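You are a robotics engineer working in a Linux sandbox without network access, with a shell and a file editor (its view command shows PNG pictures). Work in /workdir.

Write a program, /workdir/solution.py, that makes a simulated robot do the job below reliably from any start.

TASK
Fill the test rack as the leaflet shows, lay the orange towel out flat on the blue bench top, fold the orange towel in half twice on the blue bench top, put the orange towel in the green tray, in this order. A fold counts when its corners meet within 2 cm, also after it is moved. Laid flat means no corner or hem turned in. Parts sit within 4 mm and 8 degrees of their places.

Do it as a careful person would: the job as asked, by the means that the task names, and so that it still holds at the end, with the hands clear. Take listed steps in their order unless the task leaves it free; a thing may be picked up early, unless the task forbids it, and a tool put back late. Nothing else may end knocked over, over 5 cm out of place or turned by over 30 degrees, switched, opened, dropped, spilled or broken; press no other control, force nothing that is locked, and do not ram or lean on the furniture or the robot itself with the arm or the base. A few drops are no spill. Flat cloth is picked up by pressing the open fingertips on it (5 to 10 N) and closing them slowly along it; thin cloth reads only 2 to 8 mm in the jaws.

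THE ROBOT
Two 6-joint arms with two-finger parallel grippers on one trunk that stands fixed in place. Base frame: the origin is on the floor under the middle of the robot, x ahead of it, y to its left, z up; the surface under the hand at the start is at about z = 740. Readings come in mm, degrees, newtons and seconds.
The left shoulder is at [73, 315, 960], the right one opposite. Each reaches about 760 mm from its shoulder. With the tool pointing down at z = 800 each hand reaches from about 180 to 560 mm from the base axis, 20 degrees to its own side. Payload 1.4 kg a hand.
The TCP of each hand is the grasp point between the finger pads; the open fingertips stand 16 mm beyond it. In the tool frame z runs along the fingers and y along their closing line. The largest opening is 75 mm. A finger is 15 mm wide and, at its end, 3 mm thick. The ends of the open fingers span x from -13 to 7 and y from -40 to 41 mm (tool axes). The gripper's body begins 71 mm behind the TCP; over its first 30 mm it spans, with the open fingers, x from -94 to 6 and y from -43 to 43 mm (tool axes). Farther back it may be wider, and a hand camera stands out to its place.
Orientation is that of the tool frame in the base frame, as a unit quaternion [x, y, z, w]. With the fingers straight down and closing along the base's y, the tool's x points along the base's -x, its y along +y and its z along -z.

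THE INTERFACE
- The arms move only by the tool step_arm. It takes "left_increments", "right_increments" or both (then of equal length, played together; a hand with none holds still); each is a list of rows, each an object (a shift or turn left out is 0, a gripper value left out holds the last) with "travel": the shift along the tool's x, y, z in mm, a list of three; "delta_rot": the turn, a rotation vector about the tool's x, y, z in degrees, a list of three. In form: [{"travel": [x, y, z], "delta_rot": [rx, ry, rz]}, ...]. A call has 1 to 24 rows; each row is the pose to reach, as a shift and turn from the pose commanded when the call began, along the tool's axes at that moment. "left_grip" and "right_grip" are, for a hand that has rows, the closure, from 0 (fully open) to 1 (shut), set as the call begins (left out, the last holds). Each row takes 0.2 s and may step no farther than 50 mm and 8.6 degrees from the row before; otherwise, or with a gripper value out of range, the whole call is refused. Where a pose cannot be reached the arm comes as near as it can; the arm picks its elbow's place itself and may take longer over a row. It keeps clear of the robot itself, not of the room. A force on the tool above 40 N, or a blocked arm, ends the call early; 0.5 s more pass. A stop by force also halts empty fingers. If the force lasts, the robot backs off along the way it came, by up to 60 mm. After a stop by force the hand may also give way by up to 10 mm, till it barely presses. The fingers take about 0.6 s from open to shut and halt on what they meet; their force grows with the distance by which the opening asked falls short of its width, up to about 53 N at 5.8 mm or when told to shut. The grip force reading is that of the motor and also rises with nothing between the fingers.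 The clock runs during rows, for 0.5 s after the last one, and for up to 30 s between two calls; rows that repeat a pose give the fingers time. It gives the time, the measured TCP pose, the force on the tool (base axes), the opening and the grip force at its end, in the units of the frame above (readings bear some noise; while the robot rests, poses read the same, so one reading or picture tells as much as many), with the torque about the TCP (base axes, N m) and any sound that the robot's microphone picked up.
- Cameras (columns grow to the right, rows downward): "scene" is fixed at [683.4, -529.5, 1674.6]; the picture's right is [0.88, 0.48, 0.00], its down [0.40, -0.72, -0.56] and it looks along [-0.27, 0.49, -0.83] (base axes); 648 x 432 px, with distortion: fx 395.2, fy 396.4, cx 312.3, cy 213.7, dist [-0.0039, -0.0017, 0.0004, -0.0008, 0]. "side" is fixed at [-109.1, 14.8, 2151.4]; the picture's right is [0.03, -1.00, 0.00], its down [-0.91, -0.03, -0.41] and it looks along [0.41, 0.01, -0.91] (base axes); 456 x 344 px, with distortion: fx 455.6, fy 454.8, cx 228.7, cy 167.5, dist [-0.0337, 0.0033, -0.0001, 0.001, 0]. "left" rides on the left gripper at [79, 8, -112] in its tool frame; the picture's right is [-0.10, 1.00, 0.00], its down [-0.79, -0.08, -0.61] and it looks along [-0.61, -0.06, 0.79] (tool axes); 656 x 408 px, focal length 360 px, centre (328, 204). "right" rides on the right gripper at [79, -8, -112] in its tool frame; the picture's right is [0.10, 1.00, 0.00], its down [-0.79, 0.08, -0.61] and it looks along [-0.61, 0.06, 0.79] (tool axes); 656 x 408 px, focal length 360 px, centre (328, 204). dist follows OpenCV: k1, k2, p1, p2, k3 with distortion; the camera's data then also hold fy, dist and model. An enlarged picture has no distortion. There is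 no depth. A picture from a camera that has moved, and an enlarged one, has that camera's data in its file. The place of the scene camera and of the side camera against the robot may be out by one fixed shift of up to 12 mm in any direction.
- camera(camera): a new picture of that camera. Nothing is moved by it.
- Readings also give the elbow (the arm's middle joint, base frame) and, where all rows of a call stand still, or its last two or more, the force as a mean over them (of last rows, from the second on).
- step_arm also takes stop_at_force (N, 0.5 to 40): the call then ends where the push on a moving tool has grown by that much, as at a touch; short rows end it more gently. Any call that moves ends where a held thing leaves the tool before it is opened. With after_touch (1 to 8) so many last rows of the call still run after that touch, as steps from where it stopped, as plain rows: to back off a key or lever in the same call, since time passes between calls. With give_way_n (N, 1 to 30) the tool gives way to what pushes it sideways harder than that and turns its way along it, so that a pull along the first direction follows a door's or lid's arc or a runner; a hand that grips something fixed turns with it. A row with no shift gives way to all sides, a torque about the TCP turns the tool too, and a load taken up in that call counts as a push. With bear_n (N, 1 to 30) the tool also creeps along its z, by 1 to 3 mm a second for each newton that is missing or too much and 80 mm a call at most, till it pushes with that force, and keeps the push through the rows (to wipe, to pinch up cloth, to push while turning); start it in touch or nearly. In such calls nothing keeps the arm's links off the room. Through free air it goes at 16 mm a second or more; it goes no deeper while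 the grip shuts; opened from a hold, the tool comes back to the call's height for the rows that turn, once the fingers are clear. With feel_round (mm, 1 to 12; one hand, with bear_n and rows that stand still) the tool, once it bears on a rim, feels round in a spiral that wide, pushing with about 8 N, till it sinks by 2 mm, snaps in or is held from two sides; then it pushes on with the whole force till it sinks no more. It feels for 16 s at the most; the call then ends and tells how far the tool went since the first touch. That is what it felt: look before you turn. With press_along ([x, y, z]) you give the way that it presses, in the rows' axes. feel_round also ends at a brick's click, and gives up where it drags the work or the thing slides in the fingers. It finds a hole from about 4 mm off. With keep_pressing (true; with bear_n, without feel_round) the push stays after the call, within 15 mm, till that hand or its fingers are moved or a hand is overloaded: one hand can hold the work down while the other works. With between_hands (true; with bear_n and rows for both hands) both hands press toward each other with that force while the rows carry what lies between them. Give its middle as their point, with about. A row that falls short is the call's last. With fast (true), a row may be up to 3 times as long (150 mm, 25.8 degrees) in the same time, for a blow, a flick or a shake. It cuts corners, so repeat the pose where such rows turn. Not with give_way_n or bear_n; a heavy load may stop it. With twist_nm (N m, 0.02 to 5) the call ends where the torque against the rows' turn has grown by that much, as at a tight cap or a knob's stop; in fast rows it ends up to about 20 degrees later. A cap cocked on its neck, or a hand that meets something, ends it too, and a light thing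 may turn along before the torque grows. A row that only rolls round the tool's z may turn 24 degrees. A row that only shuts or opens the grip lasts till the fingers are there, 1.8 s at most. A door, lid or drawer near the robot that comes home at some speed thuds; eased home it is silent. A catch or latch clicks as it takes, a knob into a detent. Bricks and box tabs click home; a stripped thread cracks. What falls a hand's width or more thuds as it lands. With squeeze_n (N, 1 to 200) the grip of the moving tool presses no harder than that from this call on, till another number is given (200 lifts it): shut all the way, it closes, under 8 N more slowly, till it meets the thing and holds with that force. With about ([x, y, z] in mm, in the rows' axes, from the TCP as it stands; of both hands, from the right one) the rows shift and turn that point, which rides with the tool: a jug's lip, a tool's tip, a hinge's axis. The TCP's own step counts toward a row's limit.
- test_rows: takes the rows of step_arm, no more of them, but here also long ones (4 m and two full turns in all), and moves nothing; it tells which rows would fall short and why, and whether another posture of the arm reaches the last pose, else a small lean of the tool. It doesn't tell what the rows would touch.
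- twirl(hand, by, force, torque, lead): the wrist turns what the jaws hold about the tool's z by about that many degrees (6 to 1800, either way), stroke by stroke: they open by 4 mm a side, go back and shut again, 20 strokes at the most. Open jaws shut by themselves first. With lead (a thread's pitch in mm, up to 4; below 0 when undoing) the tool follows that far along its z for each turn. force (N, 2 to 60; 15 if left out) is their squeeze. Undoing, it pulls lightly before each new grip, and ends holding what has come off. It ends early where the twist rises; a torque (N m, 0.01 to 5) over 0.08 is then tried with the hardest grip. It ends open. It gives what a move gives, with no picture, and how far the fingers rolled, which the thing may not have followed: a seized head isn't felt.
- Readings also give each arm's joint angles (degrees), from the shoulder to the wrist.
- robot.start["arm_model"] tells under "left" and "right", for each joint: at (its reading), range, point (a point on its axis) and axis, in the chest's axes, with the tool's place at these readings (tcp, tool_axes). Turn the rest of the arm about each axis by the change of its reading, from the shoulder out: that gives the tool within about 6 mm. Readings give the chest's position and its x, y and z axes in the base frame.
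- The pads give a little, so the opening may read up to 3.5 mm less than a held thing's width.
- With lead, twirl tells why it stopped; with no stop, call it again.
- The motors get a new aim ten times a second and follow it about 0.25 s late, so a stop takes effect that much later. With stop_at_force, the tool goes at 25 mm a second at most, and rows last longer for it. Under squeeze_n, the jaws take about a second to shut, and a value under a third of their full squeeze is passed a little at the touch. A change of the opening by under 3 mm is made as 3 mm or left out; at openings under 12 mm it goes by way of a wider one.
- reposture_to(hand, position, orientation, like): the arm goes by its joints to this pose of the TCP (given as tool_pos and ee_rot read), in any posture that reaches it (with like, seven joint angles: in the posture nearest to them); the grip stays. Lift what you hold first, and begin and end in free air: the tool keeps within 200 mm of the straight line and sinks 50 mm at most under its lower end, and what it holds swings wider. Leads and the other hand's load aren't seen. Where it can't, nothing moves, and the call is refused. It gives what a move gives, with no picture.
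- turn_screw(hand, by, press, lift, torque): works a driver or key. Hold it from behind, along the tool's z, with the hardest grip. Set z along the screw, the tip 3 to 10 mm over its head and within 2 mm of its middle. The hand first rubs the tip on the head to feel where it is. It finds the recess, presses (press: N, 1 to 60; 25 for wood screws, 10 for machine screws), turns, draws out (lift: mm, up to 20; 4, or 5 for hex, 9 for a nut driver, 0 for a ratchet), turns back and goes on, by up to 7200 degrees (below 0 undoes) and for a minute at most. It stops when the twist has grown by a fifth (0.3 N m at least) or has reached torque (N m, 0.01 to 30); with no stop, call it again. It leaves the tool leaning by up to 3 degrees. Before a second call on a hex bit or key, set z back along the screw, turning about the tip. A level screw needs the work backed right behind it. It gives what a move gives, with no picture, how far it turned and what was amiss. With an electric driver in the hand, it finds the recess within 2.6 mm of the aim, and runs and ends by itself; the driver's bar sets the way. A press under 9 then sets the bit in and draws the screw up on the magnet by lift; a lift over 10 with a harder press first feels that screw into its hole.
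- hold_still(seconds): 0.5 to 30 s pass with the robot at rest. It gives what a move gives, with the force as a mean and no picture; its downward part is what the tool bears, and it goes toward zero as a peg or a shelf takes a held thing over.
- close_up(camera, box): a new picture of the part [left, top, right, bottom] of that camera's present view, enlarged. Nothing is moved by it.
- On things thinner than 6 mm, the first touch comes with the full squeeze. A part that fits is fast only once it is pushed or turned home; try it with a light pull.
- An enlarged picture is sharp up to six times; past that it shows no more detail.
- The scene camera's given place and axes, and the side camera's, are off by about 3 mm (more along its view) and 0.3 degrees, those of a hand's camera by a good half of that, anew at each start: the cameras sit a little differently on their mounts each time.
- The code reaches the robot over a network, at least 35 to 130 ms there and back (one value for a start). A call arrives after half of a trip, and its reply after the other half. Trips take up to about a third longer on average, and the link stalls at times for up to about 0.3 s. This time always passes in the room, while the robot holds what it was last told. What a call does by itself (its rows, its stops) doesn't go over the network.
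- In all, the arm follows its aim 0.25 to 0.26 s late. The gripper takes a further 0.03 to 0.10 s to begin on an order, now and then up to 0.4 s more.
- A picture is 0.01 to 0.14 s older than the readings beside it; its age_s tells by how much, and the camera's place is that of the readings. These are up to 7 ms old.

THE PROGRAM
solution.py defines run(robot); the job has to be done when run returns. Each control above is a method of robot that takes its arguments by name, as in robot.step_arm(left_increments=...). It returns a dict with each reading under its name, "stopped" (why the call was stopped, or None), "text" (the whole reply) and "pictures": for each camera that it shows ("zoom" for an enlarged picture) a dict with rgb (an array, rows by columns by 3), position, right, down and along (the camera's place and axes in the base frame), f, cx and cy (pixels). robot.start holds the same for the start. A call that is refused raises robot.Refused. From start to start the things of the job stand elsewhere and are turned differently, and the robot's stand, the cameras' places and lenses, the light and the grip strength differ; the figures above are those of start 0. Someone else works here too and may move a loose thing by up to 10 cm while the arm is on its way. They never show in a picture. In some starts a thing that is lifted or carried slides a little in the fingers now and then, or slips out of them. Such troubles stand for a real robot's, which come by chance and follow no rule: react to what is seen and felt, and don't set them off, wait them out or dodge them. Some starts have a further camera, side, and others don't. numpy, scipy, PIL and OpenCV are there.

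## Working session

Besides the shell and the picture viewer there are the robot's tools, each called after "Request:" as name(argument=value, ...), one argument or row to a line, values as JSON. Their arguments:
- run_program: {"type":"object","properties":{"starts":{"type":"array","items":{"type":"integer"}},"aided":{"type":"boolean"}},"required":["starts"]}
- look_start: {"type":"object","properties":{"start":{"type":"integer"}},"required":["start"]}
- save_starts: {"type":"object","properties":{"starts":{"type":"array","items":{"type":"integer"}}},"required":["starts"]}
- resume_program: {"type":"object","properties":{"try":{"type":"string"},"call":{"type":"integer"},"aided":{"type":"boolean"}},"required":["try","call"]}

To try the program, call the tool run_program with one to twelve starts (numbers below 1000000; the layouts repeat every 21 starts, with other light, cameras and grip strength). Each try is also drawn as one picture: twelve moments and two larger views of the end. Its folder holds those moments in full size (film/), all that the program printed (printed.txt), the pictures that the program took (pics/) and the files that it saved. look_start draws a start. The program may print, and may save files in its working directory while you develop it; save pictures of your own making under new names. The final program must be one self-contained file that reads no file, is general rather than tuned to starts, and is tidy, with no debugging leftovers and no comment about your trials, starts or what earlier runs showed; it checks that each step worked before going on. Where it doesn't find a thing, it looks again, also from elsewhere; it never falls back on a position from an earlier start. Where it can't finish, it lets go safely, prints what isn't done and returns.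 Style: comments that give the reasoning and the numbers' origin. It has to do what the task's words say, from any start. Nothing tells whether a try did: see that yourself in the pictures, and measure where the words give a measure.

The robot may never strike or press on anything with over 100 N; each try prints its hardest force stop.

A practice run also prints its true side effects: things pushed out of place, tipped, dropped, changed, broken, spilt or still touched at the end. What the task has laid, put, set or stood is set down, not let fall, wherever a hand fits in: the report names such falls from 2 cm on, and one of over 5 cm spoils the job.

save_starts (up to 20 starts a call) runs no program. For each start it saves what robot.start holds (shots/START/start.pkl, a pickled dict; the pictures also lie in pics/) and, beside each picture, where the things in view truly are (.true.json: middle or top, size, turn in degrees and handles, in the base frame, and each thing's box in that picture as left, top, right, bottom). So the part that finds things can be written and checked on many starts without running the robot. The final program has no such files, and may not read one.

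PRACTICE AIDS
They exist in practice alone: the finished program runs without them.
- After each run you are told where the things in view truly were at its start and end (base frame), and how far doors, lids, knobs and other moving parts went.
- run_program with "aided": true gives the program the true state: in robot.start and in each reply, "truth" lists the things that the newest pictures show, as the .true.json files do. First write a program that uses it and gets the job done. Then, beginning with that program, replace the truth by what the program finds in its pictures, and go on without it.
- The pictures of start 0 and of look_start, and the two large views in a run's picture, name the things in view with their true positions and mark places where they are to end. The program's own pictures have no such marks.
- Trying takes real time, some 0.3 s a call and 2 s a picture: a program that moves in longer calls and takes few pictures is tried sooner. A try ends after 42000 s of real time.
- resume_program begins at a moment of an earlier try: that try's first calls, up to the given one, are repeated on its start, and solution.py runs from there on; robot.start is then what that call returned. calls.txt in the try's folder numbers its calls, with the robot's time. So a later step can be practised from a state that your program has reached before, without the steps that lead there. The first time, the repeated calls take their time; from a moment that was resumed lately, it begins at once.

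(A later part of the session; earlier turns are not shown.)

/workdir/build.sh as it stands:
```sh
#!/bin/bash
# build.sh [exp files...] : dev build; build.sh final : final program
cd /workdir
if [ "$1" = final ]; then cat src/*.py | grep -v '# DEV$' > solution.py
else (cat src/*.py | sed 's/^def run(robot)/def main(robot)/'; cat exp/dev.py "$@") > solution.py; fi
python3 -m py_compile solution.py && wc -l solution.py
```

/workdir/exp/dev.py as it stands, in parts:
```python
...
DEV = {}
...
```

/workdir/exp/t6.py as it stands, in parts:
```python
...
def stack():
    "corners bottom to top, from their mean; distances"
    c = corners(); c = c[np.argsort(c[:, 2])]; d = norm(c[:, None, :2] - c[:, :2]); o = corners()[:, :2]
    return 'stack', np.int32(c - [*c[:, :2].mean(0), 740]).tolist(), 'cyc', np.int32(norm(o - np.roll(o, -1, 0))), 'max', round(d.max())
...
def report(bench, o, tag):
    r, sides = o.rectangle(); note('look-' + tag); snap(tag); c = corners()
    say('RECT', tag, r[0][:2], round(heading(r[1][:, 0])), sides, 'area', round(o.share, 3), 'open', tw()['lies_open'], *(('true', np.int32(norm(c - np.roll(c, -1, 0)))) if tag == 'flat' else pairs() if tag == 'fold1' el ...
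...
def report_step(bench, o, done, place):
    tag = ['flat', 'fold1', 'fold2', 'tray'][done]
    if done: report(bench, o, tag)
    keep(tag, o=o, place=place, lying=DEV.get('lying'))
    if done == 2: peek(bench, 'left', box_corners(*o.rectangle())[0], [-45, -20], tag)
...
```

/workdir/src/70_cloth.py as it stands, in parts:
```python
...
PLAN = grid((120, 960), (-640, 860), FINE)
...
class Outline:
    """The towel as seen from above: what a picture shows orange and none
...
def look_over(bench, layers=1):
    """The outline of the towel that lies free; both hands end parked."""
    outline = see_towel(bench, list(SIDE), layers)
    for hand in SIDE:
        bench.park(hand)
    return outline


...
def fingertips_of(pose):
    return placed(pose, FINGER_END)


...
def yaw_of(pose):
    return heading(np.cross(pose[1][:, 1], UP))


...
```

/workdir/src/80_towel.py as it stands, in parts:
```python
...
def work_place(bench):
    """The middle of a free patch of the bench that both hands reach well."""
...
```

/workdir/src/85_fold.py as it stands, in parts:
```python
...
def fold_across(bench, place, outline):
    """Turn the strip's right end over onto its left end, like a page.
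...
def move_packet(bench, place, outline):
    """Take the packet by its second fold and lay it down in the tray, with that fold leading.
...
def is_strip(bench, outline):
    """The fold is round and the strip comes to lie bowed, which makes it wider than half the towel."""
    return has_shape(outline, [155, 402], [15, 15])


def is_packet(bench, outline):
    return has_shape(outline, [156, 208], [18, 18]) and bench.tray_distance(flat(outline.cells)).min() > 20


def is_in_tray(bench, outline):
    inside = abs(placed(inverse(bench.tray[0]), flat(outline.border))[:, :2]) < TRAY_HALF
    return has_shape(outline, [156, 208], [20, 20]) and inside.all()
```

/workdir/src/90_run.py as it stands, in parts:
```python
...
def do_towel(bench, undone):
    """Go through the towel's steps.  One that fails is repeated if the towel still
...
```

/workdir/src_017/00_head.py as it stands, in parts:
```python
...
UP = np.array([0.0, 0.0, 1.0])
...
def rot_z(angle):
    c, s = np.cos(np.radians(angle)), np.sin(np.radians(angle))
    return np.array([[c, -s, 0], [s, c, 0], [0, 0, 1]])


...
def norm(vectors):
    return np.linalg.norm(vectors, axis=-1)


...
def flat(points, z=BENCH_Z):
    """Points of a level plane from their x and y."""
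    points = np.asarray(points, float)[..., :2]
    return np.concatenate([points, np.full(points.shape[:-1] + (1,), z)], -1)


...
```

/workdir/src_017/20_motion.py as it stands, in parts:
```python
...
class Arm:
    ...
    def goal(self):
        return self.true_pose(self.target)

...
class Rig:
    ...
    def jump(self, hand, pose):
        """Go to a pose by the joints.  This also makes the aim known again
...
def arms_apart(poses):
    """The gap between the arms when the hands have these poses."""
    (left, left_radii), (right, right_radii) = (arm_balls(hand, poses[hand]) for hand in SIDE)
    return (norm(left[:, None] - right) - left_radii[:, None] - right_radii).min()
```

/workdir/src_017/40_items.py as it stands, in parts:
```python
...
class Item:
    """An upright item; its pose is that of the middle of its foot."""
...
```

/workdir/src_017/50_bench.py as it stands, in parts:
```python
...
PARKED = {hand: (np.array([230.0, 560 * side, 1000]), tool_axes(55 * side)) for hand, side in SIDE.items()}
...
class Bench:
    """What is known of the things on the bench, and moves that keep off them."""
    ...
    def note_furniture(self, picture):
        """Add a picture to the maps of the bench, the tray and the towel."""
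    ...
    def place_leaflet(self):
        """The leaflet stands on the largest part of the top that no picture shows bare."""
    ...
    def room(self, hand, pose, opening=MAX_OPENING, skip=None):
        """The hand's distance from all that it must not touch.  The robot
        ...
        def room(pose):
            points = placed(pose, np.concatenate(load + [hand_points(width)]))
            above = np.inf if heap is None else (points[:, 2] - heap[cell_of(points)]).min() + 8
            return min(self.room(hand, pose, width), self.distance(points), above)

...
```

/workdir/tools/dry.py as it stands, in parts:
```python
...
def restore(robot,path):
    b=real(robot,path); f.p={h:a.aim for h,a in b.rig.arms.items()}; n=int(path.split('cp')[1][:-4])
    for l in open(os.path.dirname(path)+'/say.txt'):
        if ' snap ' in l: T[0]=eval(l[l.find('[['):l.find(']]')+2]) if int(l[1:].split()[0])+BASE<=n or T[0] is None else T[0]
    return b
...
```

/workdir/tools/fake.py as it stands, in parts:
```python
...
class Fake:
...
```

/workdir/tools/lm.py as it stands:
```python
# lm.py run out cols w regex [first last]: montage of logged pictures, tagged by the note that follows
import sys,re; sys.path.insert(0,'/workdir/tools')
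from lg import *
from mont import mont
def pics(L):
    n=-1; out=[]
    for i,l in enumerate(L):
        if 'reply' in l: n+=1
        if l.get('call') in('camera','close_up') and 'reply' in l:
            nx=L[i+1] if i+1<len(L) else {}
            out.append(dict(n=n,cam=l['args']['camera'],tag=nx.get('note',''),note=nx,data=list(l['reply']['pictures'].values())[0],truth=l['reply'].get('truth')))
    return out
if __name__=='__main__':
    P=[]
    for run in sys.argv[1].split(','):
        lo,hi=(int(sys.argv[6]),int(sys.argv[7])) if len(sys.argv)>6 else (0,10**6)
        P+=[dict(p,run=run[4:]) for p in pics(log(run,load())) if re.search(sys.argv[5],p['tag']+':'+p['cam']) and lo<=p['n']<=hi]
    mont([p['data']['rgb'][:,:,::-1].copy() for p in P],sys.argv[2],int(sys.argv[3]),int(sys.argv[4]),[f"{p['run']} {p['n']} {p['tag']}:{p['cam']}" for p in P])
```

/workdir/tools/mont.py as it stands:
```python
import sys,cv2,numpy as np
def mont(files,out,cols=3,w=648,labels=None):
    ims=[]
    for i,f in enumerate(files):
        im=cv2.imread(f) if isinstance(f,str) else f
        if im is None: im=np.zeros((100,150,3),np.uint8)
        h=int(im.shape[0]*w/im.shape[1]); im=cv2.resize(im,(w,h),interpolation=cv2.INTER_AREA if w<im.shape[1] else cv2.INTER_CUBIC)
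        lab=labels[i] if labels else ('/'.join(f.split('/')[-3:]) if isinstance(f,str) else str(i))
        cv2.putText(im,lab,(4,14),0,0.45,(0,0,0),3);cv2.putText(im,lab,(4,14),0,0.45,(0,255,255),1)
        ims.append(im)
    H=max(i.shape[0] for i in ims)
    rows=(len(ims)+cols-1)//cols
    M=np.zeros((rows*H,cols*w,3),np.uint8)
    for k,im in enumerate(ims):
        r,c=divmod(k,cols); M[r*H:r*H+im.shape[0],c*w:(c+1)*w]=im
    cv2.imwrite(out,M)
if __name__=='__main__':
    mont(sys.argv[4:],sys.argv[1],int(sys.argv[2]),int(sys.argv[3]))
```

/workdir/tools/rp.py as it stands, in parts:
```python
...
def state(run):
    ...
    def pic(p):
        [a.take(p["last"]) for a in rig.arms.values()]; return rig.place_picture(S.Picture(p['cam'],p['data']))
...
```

```bash
cd /workdir && ./build.sh exp/t6.py && cat tools/rp.py && cat > tools/c12.py <<'EOF'
from rp import *
# kinematic dry run of do_towel with synthetic outlines: c12.py LAYOUTS
from fake import Fake
import traceback,os,u
os.makedirs('/tmp/fake',exist_ok=True)
V=os.environ.get('V')
for s in map(int,sys.argv[1:]):
    os.chdir('/workdir'); S,L,rig,P,pic,r=state(f'009_start{s}'); b=S.Bench(rig); b.rack=(r,S.rot_z(0))
    n=int(re.findall(r'\[(\d+) \d+s\] items',open(f'runs/009_start{s}/say.txt').read())[0]); os.chdir('/tmp/fake')
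    for p in P:
        if p['n']<=n and p['data']['f']<600: b.note_furniture(pic(p))
    b.place_leaflet(); tray=(S.flat(r+[185,-20,0]),np.eye(3)); b.tray=(tray,S.TRAY_HALF,10); S.see_tray=lambda b:tray; S.truth=lambda n:0
    place=S.work_place(b); print('==',s,place,tray[0],'leaflet',b.leaflet[0][0])
    b.racked={hole:S.Item(kind,(S.flat(hole,-22),np.eye(3))) for kind,hole in S.STEPS}
    S.note=lambda *a,**k:None
    o0=S.Outline(b).add(pic([p for p in P if p['cam']=='scene'][0]))
    f=Fake(s,S); rig.robot=f; S.ncalls=lambda:0; S.tw=lambda:dict(own_corners=np.zeros((4,3)),lies_open=0)
    S.keep=S.report=S.report_step=lambda *a,**k:None
    for h in S.SIDE: rig.jump(h,S.PARKED[h])
    S.holds_cloth=lambda a:True; cur=[o0.border]; real=S.Outline.add
    class Pic:
        def project(s,p): return np.stack(np.meshgrid(np.arange(p.shape[1]),np.arange(p.shape[0])),-1).astype(float)
        def sees(s,p): return np.ones(p.shape[:2],bool)
    def add(self,_,in_the_open=False):
        m=cv2.fillPoly(np.zeros(S.PLAN.shape[:2],np.float32),[np.int32((np.array(cur[0])[:,:2]-S.PLAN[0,0])[:,::-1]/2)],1); p=Pic(); p.colours=dict(orange=m,bench=1-m,green=0*m); p.smooth=np.ones(m.shape+(3,),np.float32); return real(self,p)
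    S.Outline.add=add; rig.look=lambda *a:Pic()
    def show(tag): print('  ',tag,[(np.int32(S.fingertips_of(a.goal)).tolist(),round(np.degrees(np.arccos(min(1,-a.goal[1][2,2])))),round(S.yaw_of(a.goal))) for a in rig.arms.values() if S.norm(a.goal[0]-S.PARKED[a.hand][0])>40],round(S.arms_apart({h:a.goal for h,a in rig.arms.items()})),[round(b.room(h,a.goal,0)) for h,a in rig.arms.items()],round(f.t))
    def rect(c,a,d,yaw=0): return c[:2]+(np.array([(-1,-1),(1,-1),(1,1),(-1,1)])*[a/2,d/2])@S.rot_z(yaw)[:2,:2].T
    stage=[0]; mode=['']; done=[0]; tr=[0]
    def say(*a):
        w=a[0].split()[0]
        if w=='STEP': w={'lay':'LAY','fir':'FOLD1','sec':'FOLD2','put':'MOVE'}[[k for k in('lay','fir','sec','put') if k in a[1]][0]]
        if w in('FOLD1','FOLD2','MOVE','OPEN','REFINE','SMOOTH'): mode[0]=w; stage[0]=0
        if w in('TROUBLE',) or V and w in('FOLD1','FOLD2','MOVE','OPEN','REFINE','tips','SMOOTH'): print(*a)
        if w=='drag': print('   drag',[(x[0][0],np.int32(x[1]).tolist()) for x in a[1]]); show('')
        if w=='tip': show('fold2 end')
        if w=='TROUBLE':
            tr[0]+=1
            if 'beyond the left' in str(a[1]): done[0]+=1
            else: raise SystemExit
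    S.say=say
    rp=S.pinch
    def pinch(bench,poses,*a,**k):
        out=rp(bench,poses,*a,**k)
        for h in poses: f.w[h]=9 if mode[0] in('FOLD2','MOVE') else 4
        rig.arms[h].width=f.w[h]
        if mode[0] in('FOLD1','FOLD2','MOVE'): show(mode[0]+' pinch')
        return out
    S.pinch=pinch
    def snap(tag):
        if tag in('laid',) and (V or mode[0] in('FOLD1','MOVE')) or V and tag=='hang': show(tag)
        l,rr=[S.fingertips_of(a.goal)[:2] for a in rig.arms.values()]
        if tag=='smoothed':
            stage[0]+=1
            if stage[0]==2: cur[0]=rect(place,275,395)
        if tag=='hook': cur[0]=rect(l+[-35,0],155,208)
        if tag=='laid':
            stage[0]+=1
            if mode[0]=='OPEN' and done[0]: done[0]=0; cur[0]=rect(place,200,300)
            elif mode[0]=='OPEN' and stage[0]==1: cur[0]=l+np.array([(0,20),(70,-330),(0,-440),(-70,-330)])
            elif mode[0]=='OPEN' and stage[0]==2: cur[0]=l+np.array([(0,20),(0,-450),(-210,-290),(0,-10)])
            elif mode[0]=='OPEN': cur[0]=rect(place,245,365)
            elif mode[0]=='REFINE': cur[0]=rect(place,275,395)
            elif mode[0]=='FOLD1': cur[0]=rect(np.array([l[0]-55,(l[1]+rr[1])/2]),152,400)
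            elif mode[0]=='MOVE': cur[0]=rect(rr+[20,75],155,208)
    S.snap=snap; S.DEV.update(bench=b,t0=time.time(),limit=1e9)
    try: S.do_towel(b,[]); print('  DONE',round(f.t))
    except (Exception,SystemExit): print(traceback.format_exc()[-700:])
EOF
ls runs | grep 009; cd tools && time V=1 python3 c12.py 3
```

```text
2547 solution.py
# rp.py: replay helpers. state(run) -> S, L, rig (calibrated as in the run)
import sys,time; sys.path.insert(0,'/workdir/tools')
from lm import *
import cv2
def state(run):
    S=load(); L=log(run,S); rig=S.Rig(Replay(L))
    errs=[l for l in open(f'/workdir/runs/{run}/say.txt') if '] rack [' in l][0]
    v=[np.array(x.split(),float) for x in re.findall(r'\[([^\]]*)\]',errs)[1:]]
    for a,x in zip(rig.arms.values(),v[1:]): a.set_errors(x)
    P=pics(L); w={'left':75,'right':75}; k=0
    for l in L:
        if 'reply' in l and 'left_grip_width' in l['reply']: w={h:l['reply'][h+'_grip_width'] for h in w}; last=l['reply']
        if l.get('call') in('camera','close_up') and 'reply' in l: P[k]['w']=w; P[k]['last']=last; k+=1
    def pic(p):
        [a.take(p["last"]) for a in rig.arms.values()]; return rig.place_picture(S.Picture(p['cam'],p['data']))
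    for p in P:
        if p['cam'] not in S.BENCH_TINTS and 'close' not in p['tag'] and p['data']['f']<600: pic(p).colours
    return S,L,rig,P,pic,v[0]
009_start1
009_start10
009_start11
009_start12
009_start13
009_start3
009_start4
009_start5
009_start6
009_start7
009_start8
009_start9
== 3 [395.  75. 740.] [ 479.  -301.3  740. ] leaflet [647.6 -38.5 740. ]
OPEN 
   hang [([375, -65, 1226], 60, -39)] 342 [287, 145] 31
   laid [([375, 421, 764], 0, -30)] 526 [35, 145] 41
   hang [([242, 327, 995], 4, -60), ([242, -107, 994], 0, 60)] 214 [70, 108] 67
   laid [([512, 328, 764], 0, -60), ([512, -108, 764], 0, 60)] 216 [35, 35] 72
tips [([510, 316], 14, 0.4), ([510, -120], 450, 1.0), ([302, 38], 359, 1.0)]
   hang [([582, 263, 1020], 32, -41), ([582, -113, 1019], 40, 40)] 221 [92, 127] 102
   laid [([292, 266, 780], 0, -45), ([292, -116, 780], 0, 45)] 182 [50, 45] 108
SMOOTH (42, 36, 66) 
   drag [('l', [38, 32]), ('r', [38, -32])]
    [([521, 257, 701], 0, 43), ([523, -107, 690], 0, -47)] 201 [-28, -40] 141
   drag [('l', [-31, 32]), ('r', [-31, -32])]
    [([271, 255, 724], 0, -47), ([273, -109, 718], 0, 43)] 165 [-5, -11] 163
STEP the first fold 8
   FOLD1 pinch [([386, 250, 760], 0, -90), ([386, -101, 760], 0, 90)] 114 [30, 30] 203
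   hang [([224, 273, 905], 0, -90), ([224, -82, 905], 0, 90)] 118 [46, 64] 207
   laid [([415, 273, 760], 0, -90), ([415, -82, 760], 0, 90)] 118 [30, 30] 210
STEP the second fold 5
   FOLD2 pinch [([333, -70, 765], 0, 0)] 239 [35, 145] 248
   fold2 end [([328, 199, 785], 0, 0)] 473 [55, 145] 258
STEP putting the towel in the tray 5
   MOVE pinch [([273, 114, 765], 20, 0)] 210 [147, 5] 295
   hang [([459, -106, 965], 20, 0)] 498 [147, 173] 303
   laid [([459, -376, 773], 20, 0)] 527 [147, 32] 307
  DONE 318
real	0m8.177s
user	0m7.686s
sys	0m0.518s
```

```bash
cd /workdir/tools && sed -i 's/if tag==.hook.: cur\[0\]=rect(l+\[-35,0\],155,208)/if tag=="hook": cur[0]=rect(l+[30,0],155,208)/' c12.py && time python3 c12.py 1 4 5 6 7 8 9 10 11 12 13 2>&1 | cut -c1-170
```

```text
== 1 [510.  25. 740.] [ 629.3 -350.1  740. ] leaflet [764.6  21.  740. ]
   drag [('l', [37, 31]), ('r', [37, -32])]
    [([651, 221, 670], 24, -11), ([652, -172, 671], 32, 16)] 283 [-62, -61] 156
   drag [('l', [-30, 31]), ('r', [-30, -32])]
    [([372, 220, 713], 0, -18), ([373, -173, 710], 0, 25)] 237 [-17, -19] 174
   FOLD1 pinch [([500, 200, 760], 0, -90), ([501, -151, 760], 0, 90)] 114 [30, 30] 214
   laid [([530, 273, 759], 0, -90), ([530, -83, 760], 0, 90)] 118 [30, 30] 222
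   FOLD2 pinch [([447, -70, 764], 14, 0)] 301 [34, 145] 260
   fold2 end [([442, 199, 784], 14, 0)] 509 [54, 145] 269
   MOVE pinch [([451, 114, 765], 29, 0)] 291 [145, 32] 303
   laid [([609, -425, 774], 29, 0)] 528 [145, 31] 315
  DONE 325
== 4 [465.  75. 740.] [ 581.4 -302.   740. ] leaflet [713.2 -17.2 740. ]
   drag [('l', [38, 32]), ('r', [38, -32])]
    [([606, 271, 683], 16, -7), ([607, -122, 673], 24, 22)] 276 [-48, -58] 142
   drag [('l', [-31, 32]), ('r', [-31, -32])]
    [([327, 270, 722], 0, -12), ([328, -123, 711], 0, 35)] 235 [-8, -18] 161
   FOLD1 pinch [([461, 250, 760], 0, -90), ([462, -101, 760], 0, 90)] 114 [30, 30] 198
   laid [([484, 273, 760], 0, -90), ([484, -83, 760], 0, 90)] 118 [30, 30] 206
   FOLD2 pinch [([401, -70, 765], 6, 0)] 276 [34, 143] 244
   fold2 end [([396, 199, 784], 6, 0)] 494 [54, 143] 253
   MOVE pinch [([405, 114, 765], 23, 0)] 271 [147, 33] 291
   laid [([561, -377, 773], 23, 0)] 526 [147, 31] 303
  DONE 311
== 5 [415.  25. 740.] [ 527.8 -349.7  740. ] leaflet [711.9   0.7 740. ]
   drag [('l', [38, 32]), ('r', [38, -32])]
    [([556, 221, 692], 8, -14), ([557, -172, 688], 8, 19)] 257 [-38, -42] 151
   drag [('l', [-31, 32]), ('r', [-31, -32])]
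    [([277, 220, 724], 0, -24), ([278, -173, 723], 0, 32)] 223 [-6, -7] 170
   FOLD1 pinch [([409, 200, 760], 0, -90), ([409, -152, 760], 0, 90)] 114 [30, 30] 210
   laid [([435, 273, 760], 0, -90), ([434, -83, 760], 0, 90)] 118 [30, 30] 218
   FOLD2 pinch [([353, -70, 765], 0, 0)] 252 [35, 147] 257
   fold2 end [([348, 199, 785], 0, 0)] 480 [55, 147] 266
   MOVE pinch [([358, 114, 765], 20, 0)] 250 [147, 34] 299
   laid [([507, -424, 774], 20, 0)] 528 [147, 32] 311
  DONE 320
== 6 [465.  25. 740.] [ 579.7 -350.8  740. ] leaflet [741.9 -40.1 740. ]
   drag [('l', [38, 32]), ('r', [38, -32])]
    [([606, 221, 681], 16, -12), ([607, -172, 677], 24, 17)] 274 [-50, -54] 147
   drag [('l', [-31, 32]), ('r', [-31, -32])]
    [([327, 220, 720], 0, -20), ([328, -173, 716], 0, 28)] 232 [-10, -14] 165
   FOLD1 pinch [([456, 199, 760], 0, -90), ([456, -151, 760], 0, 90)] 114 [30, 30] 207
   laid [([484, 273, 759], 0, -90), ([485, -83, 760], 0, 90)] 118 [30, 30] 215
   FOLD2 pinch [([401, -70, 764], 6, 0)] 276 [34, 141] 252
   fold2 end [([396, 199, 784], 6, 0)] 494 [54, 141] 262
   MOVE pinch [([405, 114, 765], 25, 0)] 266 [147, 33] 300
   laid [([559, -425, 773], 25, 0)] 528 [147, 31] 312
  DONE 320
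== 7 [460.  75. 740.] [ 581.5 -301.9  740. ] leaflet [740.1  -8.8 740. ]
   drag [('l', [37, 31]), ('r', [37, -32])]
    [([601, 271, 681], 16, -7), ([602, -122, 674], 24, 23)] 276 [-50, -58] 141
   drag [('l', [-30, 31]), ('r', [-30, -32])]
    [([322, 270, 721], 0, -12), ([323, -123, 712], 0, 35)] 234 [-8, -17] 160
   FOLD1 pinch [([450, 250, 759], 0, -90), ([451, -102, 760], 0, 90)] 114 [30, 30] 197
   laid [([479, 273, 760], 0, -90), ([479, -83, 759], 0, 90)] 118 [30, 30] 205
   FOLD2 pinch [([397, -70, 764], 4, 0)] 276 [35, 147] 242
   fold2 end [([392, 199, 785], 4, 0)] 494 [55, 147] 252
   MOVE pinch [([402, 114, 765], 23, 0)] 268 [147, 33] 290
   laid [([561, -376, 773], 23, 0)] 526 [147, 31] 301
  DONE 310
== 8 [465.  75. 740.] [ 582.  -299.4  740. ] leaflet [740.1  24.  740. ]
   drag [('l', [38, 32]), ('r', [38, -32])]
    [([606, 271, 682], 16, -7), ([607, -122, 673], 24, 22)] 276 [-49, -58] 141
   drag [('l', [-31, 32]), ('r', [-31, -32])]
    [([327, 270, 721], 0, -12), ([328, -123, 711], 0, 35)] 235 [-9, -18] 160
   FOLD1 pinch [([462, 250, 759], 0, -90), ([461, -102, 759], 0, 90)] 114 [30, 30] 197
   laid [([485, 273, 760], 0, -90), ([485, -82, 759], 0, 90)] 118 [30, 30] 205
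   FOLD2 pinch [([403, -70, 764], 8, 0)] 276 [34, 142] 243
   fold2 end [([398, 199, 785], 8, 0)] 494 [54, 142] 253
   MOVE pinch [([406, 114, 765], 22, 0)] 274 [147, 33] 291
   laid [([562, -374, 774], 22, 0)] 526 [147, 31] 302
  DONE 311
== 9 [465.  75. 740.] [ 582.1 -301.2  740. ] leaflet [738.9   3.9 740. ]
   drag [('l', [38, 32]), ('r', [38, -32])]
    [([606, 271, 684], 24, -7), ([607, -122, 673], 24, 22)] 277 [-48, -58] 140
   drag [('l', [-31, 32]), ('r', [-31, -32])]
    [([327, 270, 721], 0, -12), ([328, -123, 711], 0, 35)] 235 [-8, -18] 158
   FOLD1 pinch [([455, 249, 760], 0, -90), ([456, -102, 759], 0, 90)] 114 [30, 30] 195
   laid [([485, 273, 760], 0, -90), ([485, -82, 760], 0, 90)] 118 [30, 30] 203
   FOLD2 pinch [([403, -70, 765], 10, 0)] 274 [34, 147] 240
   fold2 end [([398, 199, 785], 10, 0)] 492 [54, 147] 250
   MOVE pinch [([408, 114, 765], 23, 0)] 272 [147, 33] 287
   laid [([562, -376, 774], 23, 0)] 526 [147, 31] 299
  DONE 308
== 10 [395.  75. 740.] [ 480.1 -300.4  740. ] leaflet [645.2  77.7 740. ]
   drag [('l', [38, 32]), ('r', [38, -32])]
    [([521, 257, 701], 0, 43), ([523, -107, 690], 2, -47)] 203 [-28, -40] 141
   drag [('l', [-31, 32]), ('r', [-31, -32])]
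    [([271, 255, 724], 0, -47), ([273, -109, 718], 10, 43)] 154 [-5, -14] 165
   FOLD1 pinch [([386, 250, 760], 0, -90), ([385, -102, 759], 0, 90)] 114 [30, 30] 203
   laid [([415, 272, 760], 0, -90), ([414, -83, 759], 0, 90)] 118 [30, 30] 211
   FOLD2 pinch [([333, -70, 764], 0, 0)] 239 [35, 147] 249
   fold2 end [([328, 199, 785], 0, 0)] 473 [55, 147] 259
   MOVE pinch [([336, 114, 765], 20, 0)] 243 [142, 34] 296
   laid [([460, -375, 774], 20, 0)] 527 [142, 32] 308
  DONE 317
== 11 [420.  25. 740.] [ 530.  -350.6  740. ] leaflet [684.9 -40.  740. ]
   drag [('l', [37, 31]), ('r', [37, -32])]
    [([561, 221, 690], 8, -13), ([562, -172, 687], 10, 19)] 258 [-40, -43] 143
   drag [('l', [-30, 31]), ('r', [-30, -32])]
    [([282, 220, 724], 0, -24), ([283, -173, 723], 0, 32)] 224 [-6, -7] 162
   FOLD1 pinch [([411, 200, 760], 0, -90), ([410, -152, 760], 0, 90)] 114 [30, 30] 203
   laid [([440, 273, 760], 0, -90), ([439, -83, 760], 0, 90)] 118 [30, 30] 210
   FOLD2 pinch [([357, -70, 764], 0, 0)] 254 [35, 145] 249
   fold2 end [([352, 199, 785], 0, 0)] 481 [55, 145] 258
   MOVE pinch [([362, 114, 765], 20, 0)] 253 [147, 34] 291
   laid [([510, -425, 774], 20, 0)] 528 [147, 32] 303
  DONE 312
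== 12 [460.  75. 740.] [ 578.2 -300.5  740. ] leaflet [733.3  51.6 740. ]
   drag [('l', [37, 31]), ('r', [37, -32])]
    [([586, 257, 685], 16, 43), ([588, -107, 673], 32, -47)] 143 [-45, -59] 144
   drag [('l', [-30, 31]), ('r', [-30, -32])]
    [([336, 255, 719], 0, -47), ([338, -109, 708], 0, 43)] 165 [-10, -22] 168
   FOLD1 pinch [([454, 250, 760], 0, -90), ([453, -102, 760], 0, 90)] 114 [30, 30] 207
   laid [([479, 273, 760], 0, -90), ([480, -83, 759], 0, 90)] 118 [30, 30] 214
   FOLD2 pinch [([397, -70, 765], 8, 0)] 272 [34, 146] 252
   fold2 end [([392, 199, 785], 8, 0)] 491 [54, 146] 262
   MOVE pinch [([402, 114, 765], 22, 0)] 271 [147, 33] 300
   laid [([558, -375, 774], 22, 0)] 526 [147, 31] 311
  DONE 320
== 13 [395. 225. 740.] [ 428.5 -149.7  740. ] leaflet [616.3  72.8 740. ]
   drag [('l', [38, 32]), ('r', [38, -32])]
    [([536, 421, 697], 8, 12), ([537, 27, 669], 24, 39)] 278 [-33, -62] 147
   drag [('l', [-31, 32]), ('r', [-31, -32])]
    [([257, 420, 724], 10, 21), ([258, 26, 701], 0, 67)] 216 [-8, -29] 165
   FOLD1 pinch [([392, 400, 760], 0, -90), ([392, 48, 759], 0, 90)] 114 [30, 30] 207
   laid [([415, 403, 760], 0, -90), ([415, 47, 760], 0, 90)] 118 [30, 30] 215
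   FOLD2 pinch [([333, 59, 764], 0, 0)] 349 [35, 147] 250
   fold2 end [([328, 329, 785], 0, 0)] 523 [55, 147] 260
   MOVE pinch [([336, 244, 765], 23, 0)] 148 [138, 33] 294
   laid [([408, -224, 774], 21, 0)] 520 [147, 31] 305
  DONE 315
real	1m17.400s
user	1m16.250s
sys	0m1.114s
```

```bash
cd /workdir && cat exp/x5.py | head -40; cat exp/lab.py | head -30; ls runs/017_start115
```

```text
def main(robot):
    bench, o = begin(robot, '017_start115/cp175.pkl'); h = 'left'; order = (0, 3, 2, 1); c = corners(); rig = bench.rig
    mode, tilt, high, short, a1 = variant(29, ('sweep', 0, 45, 64, 30), ('tilt', 70, 55, 75, 40), ('untilt', 55, 45, 78, 56), ('sweep', 0, 45, 64, 37))
    a, b = (c[1] + c[2]) / 2, (c[0] + c[3]) / 2
    pose, end = steady_poses(bench, h, (flat(a + [45, 34, 0], BENCH_Z + 10), 0), (flat(b + [45, -short - 14, 0], BENCH_Z + high), 0))
    bench.travel(h, shifted(pose, 60 * UP), 75); pinch(bench, {h: pose}, 56, 9)
    arc(bench, h, pose, end, Y, tilt, 120, 0, 0.5); m('top', h, -Y, order)
    c = corners(); end = touching(flat((c[0] + c[3]) / 2 + [44, -short, 0], BENCH_Z + high), end[1])
    arc(bench, h, pose, end, Y, tilt, 120, 0.5, 1); DEV['cam'] = 1; m('end', h, -Y, order)
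    if mode == 'sweep':
        rig.grip([h], 75, 2, squeeze_n=200); go(bench, h, shifted(end, 35 * UP)); m('open', h, -Y, order)
        go(bench, h, shifted(end, [20, -45, 35]), left_grip=1)
        go(bench, h, behind(shifted(end, 20 * X), Y, 42, a1), behind(shifted(end, 20 * X), Y, -25, a1 + 2), step=15); m('swept', h, -Y, order)
        go(bench, h, behind(shifted(end, 20 * X), Y, -55, 60), behind(end, Y, -55, 140))
    if mode == 'tilt':
        rig.grip([h], a1, 2, squeeze_n=200); m('open', h, -Y, order); let_go(bench, [h], a1)
    if mode == 'untilt':
        rig.grip([h], a1, 2, squeeze_n=200); m('open', h, -Y, order)
        go(bench, h, tilted(behind(end, Y, -10, high + 5), Y, 10), tilted(behind(end, Y, -70, high + 10), Y, 0), step=20); m('swept', h, -Y, order)
        go(bench, h, behind(end, Y, -70, 140))
    m('free', None, -Y, order)

def corners(): return np.array(tw()['own_corners'])
def tips_of(hand): return fingertips_of(DEV['rig'].arms[hand].pose)
def m(tag, hand, way, order, pic=True):
    "corners bottom to top: along the trailing direction, across, height; from the fingertips"
    rig = DEV['rig']; c = DEV.get('mid', np.array([400, 130, 830.]))
    rig.look(list(rig.fixed)[DEV.get('cam', 0)], c + np.array([(x, y, z) for x in (-130, 130) for y in (-200, 200) for z in (-90, 130)])); note('snap-' + tag)
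    c = corners()[list(order)]; t = tips_of(hand) if hand else c[2]; d = c - t
    q = np.c_[-d @ way, d @ np.cross(UP, way), c[:, 2] - 740]
    e = [round(norm((c[a] - c[b])[:2])) for a, b in ((0, 1), (1, 2), (2, 3), (3, 0), (0, 2), (1, 3))]
    say(f'{tag:8s}', 'u', np.int32(q[:, 0]), 'v', np.int32(q[:, 1]), 'z', np.int32(q[:, 2]), 'd', e, 'w', hand and rig.arms[hand].width, 'tip', np.int32(t), 'open', tw()['lies_open'], 'wall', int(time.time() - DEV['t0']))
def go(bench, hand, *poses, step=30, **k): carry(bench, *({hand: p} for p in poses), step=step, free=False, **k)
def lay(bench, hand, end, way, order, pre, last, length=205, run=250, marks=(), tag=''):
    "end: upright pose at the end"
    low = fingertips_of(end)[2] - BENCH_Z
    def station(part): return tilted(behind(end, way, run * (1 - part), length - (length - low) * part * (0.35 + 0.65 * part)), way, pre + (last - pre) * part)
    go(bench, hand, tilted(behind(end, way, run + 20, length + 30), way, pre)); m('hang' + tag, hand, way, order)
    parts = np.linspace(0, 1, 15); k = 0
    for mark in list(marks) + [1]:
        n = (parts <= mark + 1e-6).sum(); go(bench, hand, *map(station, parts[k:n])); k = n; m(f'lay{mark}' + tag, hand, way, order)
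def lift(bench, hand, end, way, length=205):
    go(bench, hand, behind(end, way, 60, 130), behind(end, way, 170, length + 35))
def begin(robot, path):
    bench = restore(robot, '/workdir/runs/' + path); DEV['base'] = int(path.split('cp')[1][:-4]); snap('begin'); return bench, DEV['cp'].get('o')
def arc(bench, h, pose, end, way, tilt, top, lo, hi):
    def station(part):
        p = blend(pose, end, (1 - np.cos(np.pi * part)) / 2); return tilted(shifted(p, top * np.sin(np.pi * part) * UP), way, tilt * max(0, 2 * part - 1))
    go(bench, h, *map(station, np.linspace(lo, hi, 10)[1:]))
def transfer(bench, order, tilt=20, last=20, opening=60, side=-20, force=7.5, beyond=8):
    h = 'right'; DEV['mid'] = np.array([430, -50, 830.]); o = Outline(bench, BENCH_Z + 10).add(bench.rig.look(list(bench.rig.fixed)[0]))
calls.txt
cp146.pkl
cp175.pkl
cp195.pkl
cp80.pkl
film
film.png
log.pkl
pics
printed.txt
say.txt
solution.py
```

```bash
cd /workdir && cat > exp/x6.py <<'EOF'
def main(robot):
    bench = restore(robot, '/workdir/runs/017_start115/cp175.pkl'); DEV['base'] = 175; place = DEV['cp']['place']; DEV['mid'] = place + 60 * UP
    o = look_over(bench, 2); report(bench, o, 'fold1'); say('strip', is_strip(bench, o))
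    o = fold_across(bench, place, o); report_step(bench, o, 2, place); say('packet', is_packet(bench, o))
    o = move_packet(bench, place, o); report_step(bench, o, 3, place); say('tray', is_in_tray(bench, o))
EOF
./build.sh exp/t6.py exp/x6.py
```

```text
2552 solution.py
```

Request:
resume_program(
  try="017_start115",
  call=175,
  aided=true,
)

```text
start 115: the program ran to its end; ended at 480 s after 59 calls; force stops 0; side effects: kit acidity on the floor; kit vial on the floor; kit ammonia on the floor; kit nitrite on the floor; kit vial on the floor; kit cup on the floor; picture: runs/032_start115/film.png
truly, at the start (base frame, mm): acidity test bottle middle [225.0, 126.0, 776.0], turned -117.0 degrees; sample vial middle [259.0, 460.0, 770.0], turned 159.0 degrees; ammonia test bottle middle [340.0, 409.0, 776.0], turned -32.0 degrees; sample vial middle [253.0, 317.0, 770.0], turned 8.0 degrees; nitrite test bottle middle [441.0, 515.0, 776.0], turned 59.0 degrees; sample vial middle [461.0, 207.0, 770.0], turned 161.0 degrees; sample cup middle [351.0, 296.0, 765.0], turned 107.0 degrees; orange towel middle [511.0, 342.0, 761.0], its own corners [[515.0, 373.0, 743.0], [585.0, 258.0, 743.0], [536.0, 230.0, 759.0], [428.0, 428.0, 743.0]], 29% lying open; blue bench top top [565.0, 40.0, 740.0], turned -90.0 degrees; green tray top [480.0, -300.0, 744.0], turned -90.0 degrees; test rack middle [295.0, -280.0, 754.0], turned -90.0 degrees; towel tray middle [480.0, -300.0, 755.0], turned -90.0 degrees
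truly, at the end (base frame, mm): ammonia test bottle middle [-143.0, 687.0, 13.0], turned -31.0 degrees; sample vial middle [256.0, 318.0, 750.0], turned 23.0 degrees; orange towel middle [474.0, -315.0, 756.0], its own corners [[407.0, -214.0, 747.0], [410.0, -242.0, 770.0], [414.0, -215.0, 759.0], [410.0, -216.0, 753.0]], 26% lying open; blue bench top top [565.0, 40.0, 740.0], turned -90.0 degrees; green tray top [480.0, -300.0, 744.0], turned -90.0 degrees; towel tray middle [480.0, -300.0, 755.0], turned -90.0 degrees; test rack middle [295.0, -280.0, 754.0], turned -90.0 degrees
<run_path>.Trouble: the tray is not to be seen
```

```bash
cd /workdir && cat runs/032*/say.txt | cut -c1-260
```

```text
[8 372s] snap fold1 [[320, 292, 743], [309, -104, 743], [296, -103, 747], [312, 292, 748]] 0.5 w [74.7, 56.3] wall 43
[8 372s] RECT fold1 [362.2  93.8] -2 [159.7 399.8] area 0.519 open 0.5 top-bottom [[-8, 0, 5], [-13, 1, 4]]
[8 372s] strip True
[11 379s] turning [ 295.5 -100.5] [ 294. -104.] true [[320, 292, 743], [309, -104, 743], [296, -103, 747], [312, 292, 748]]
[12 383s]   press [('left', 14.1, 19, array([-0.5,  0. ,  7.2]))]
[13 386s]   closed [('left', 8.5, 41.5)]
[17 394s] lying [312.  293.3] [301.5 278.5] true [[311, 278, 743], [320, 75, 863], [329, 61, 892], [302, 277, 748]]
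[18 398s] tip [-0.8  0.2 -0.9] 8.1
[21 401s] snap hook [[311, 278, 743], [296, 254, 765], [287, 277, 752], [302, 277, 747]] 0.28 w [74.5, 56.3] wall 414
[30 419s] snap fold2 [[311, 278, 743], [296, 254, 765], [287, 277, 752], [302, 277, 747]] 0.28 w [74.7, 56.3] wall 476
[30 419s] RECT fold2 [359. 175.] 0 [155. 215.] area 0.284 open 0.28 stack [[12, 6, 3], [3, 5, 7], [-12, 5, 12], [-3, -17, 25]] cyc [28 24 15  9] max 28
[30 419s] CHECKPOINT fold2
[33 430s] packet True
[35 435s] tray [ 477.3 -340.1  740. ] -89.10482627153397 [167.4 193.9]
[37 438s] tray [ 478. -302.  740.] 0.0 [193. 245.]
[39 442s] nose [339.   88.2 750.3] [339.  104.2 750.3]
[40 445s]   press [('right', 19.1, 17, array([-2. , -4.5, 10.6]))]
[41 448s]   closed [('right', 10.8, 33.9)]
[45 457s] snap hang [[418, -110, 777], [410, -66, 843], [414, -70, 808], [418, -92, 792]] 0.08 w [74.7, 9.4] wall 726
[47 462s] snap laid [[407, -214, 747], [410, -243, 770], [414, -216, 759], [410, -216, 753]] 0.23 w [74.7, 9.4] wall 815
[55 474s] tray [ 548. -294.  740.] 45.0 [18. 18.]
[59 480s] tray [ 456. -214.  740.] 45.0 [18. 18.]
[59 480s] Traceback (most recent call last):
  File "solution.py", line 2456, in run
    try: main(Logged(robot))
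         ~~~~^^^^^^^^^^^^^^^
  File "solution.py", line 2552, in main
    o = move_packet(bench, place, o); report_step(bench, o, 3, place); say('tray', is_in_tray(bench, o))
  File "solution.py", line 2339, in move_packet
    see_tray(bench)
    ~~~~~~~~^^^^^^^
  File "solution.py", line 1729, in see_tray
    raise Trouble("the tray is not to be seen")
<run_path>.Trouble: the tray is not to be seen
```

```bash
cd /workdir && ls runs | tail -3 && cat tools/lm.py | head -50 && cd tools && python3 lm.py 032_start115 /workdir/v/p.png 4 400 . 0 100
```

```text
030_start115
031_start115
032_start115
# lm.py run out cols w regex [first last]: montage of logged pictures, tagged by the note that follows
import sys,re; sys.path.insert(0,'/workdir/tools')
from lg import *
from mont import mont
def pics(L):
    n=-1; out=[]
    for i,l in enumerate(L):
        if 'reply' in l: n+=1
        if l.get('call') in('camera','close_up') and 'reply' in l:
            nx=L[i+1] if i+1<len(L) else {}
            out.append(dict(n=n,cam=l['args']['camera'],tag=nx.get('note',''),note=nx,data=list(l['reply']['pictures'].values())[0],truth=l['reply'].get('truth')))
    return out
if __name__=='__main__':
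    P=[]
    for run in sys.argv[1].split(','):
        lo,hi=(int(sys.argv[6]),int(sys.argv[7])) if len(sys.argv)>6 else (0,10**6)
        P+=[dict(p,run=run[4:]) for p in pics(log(run,load())) if re.search(sys.argv[5],p['tag']+':'+p['cam']) and lo<=p['n']<=hi]
    mont([p['data']['rgb'][:,:,::-1].copy() for p in P],sys.argv[2],int(sys.argv[3]),int(sys.argv[4]),[f"{p['run']} {p['n']} {p['tag']}:{p['cam']}" for p in P])
```

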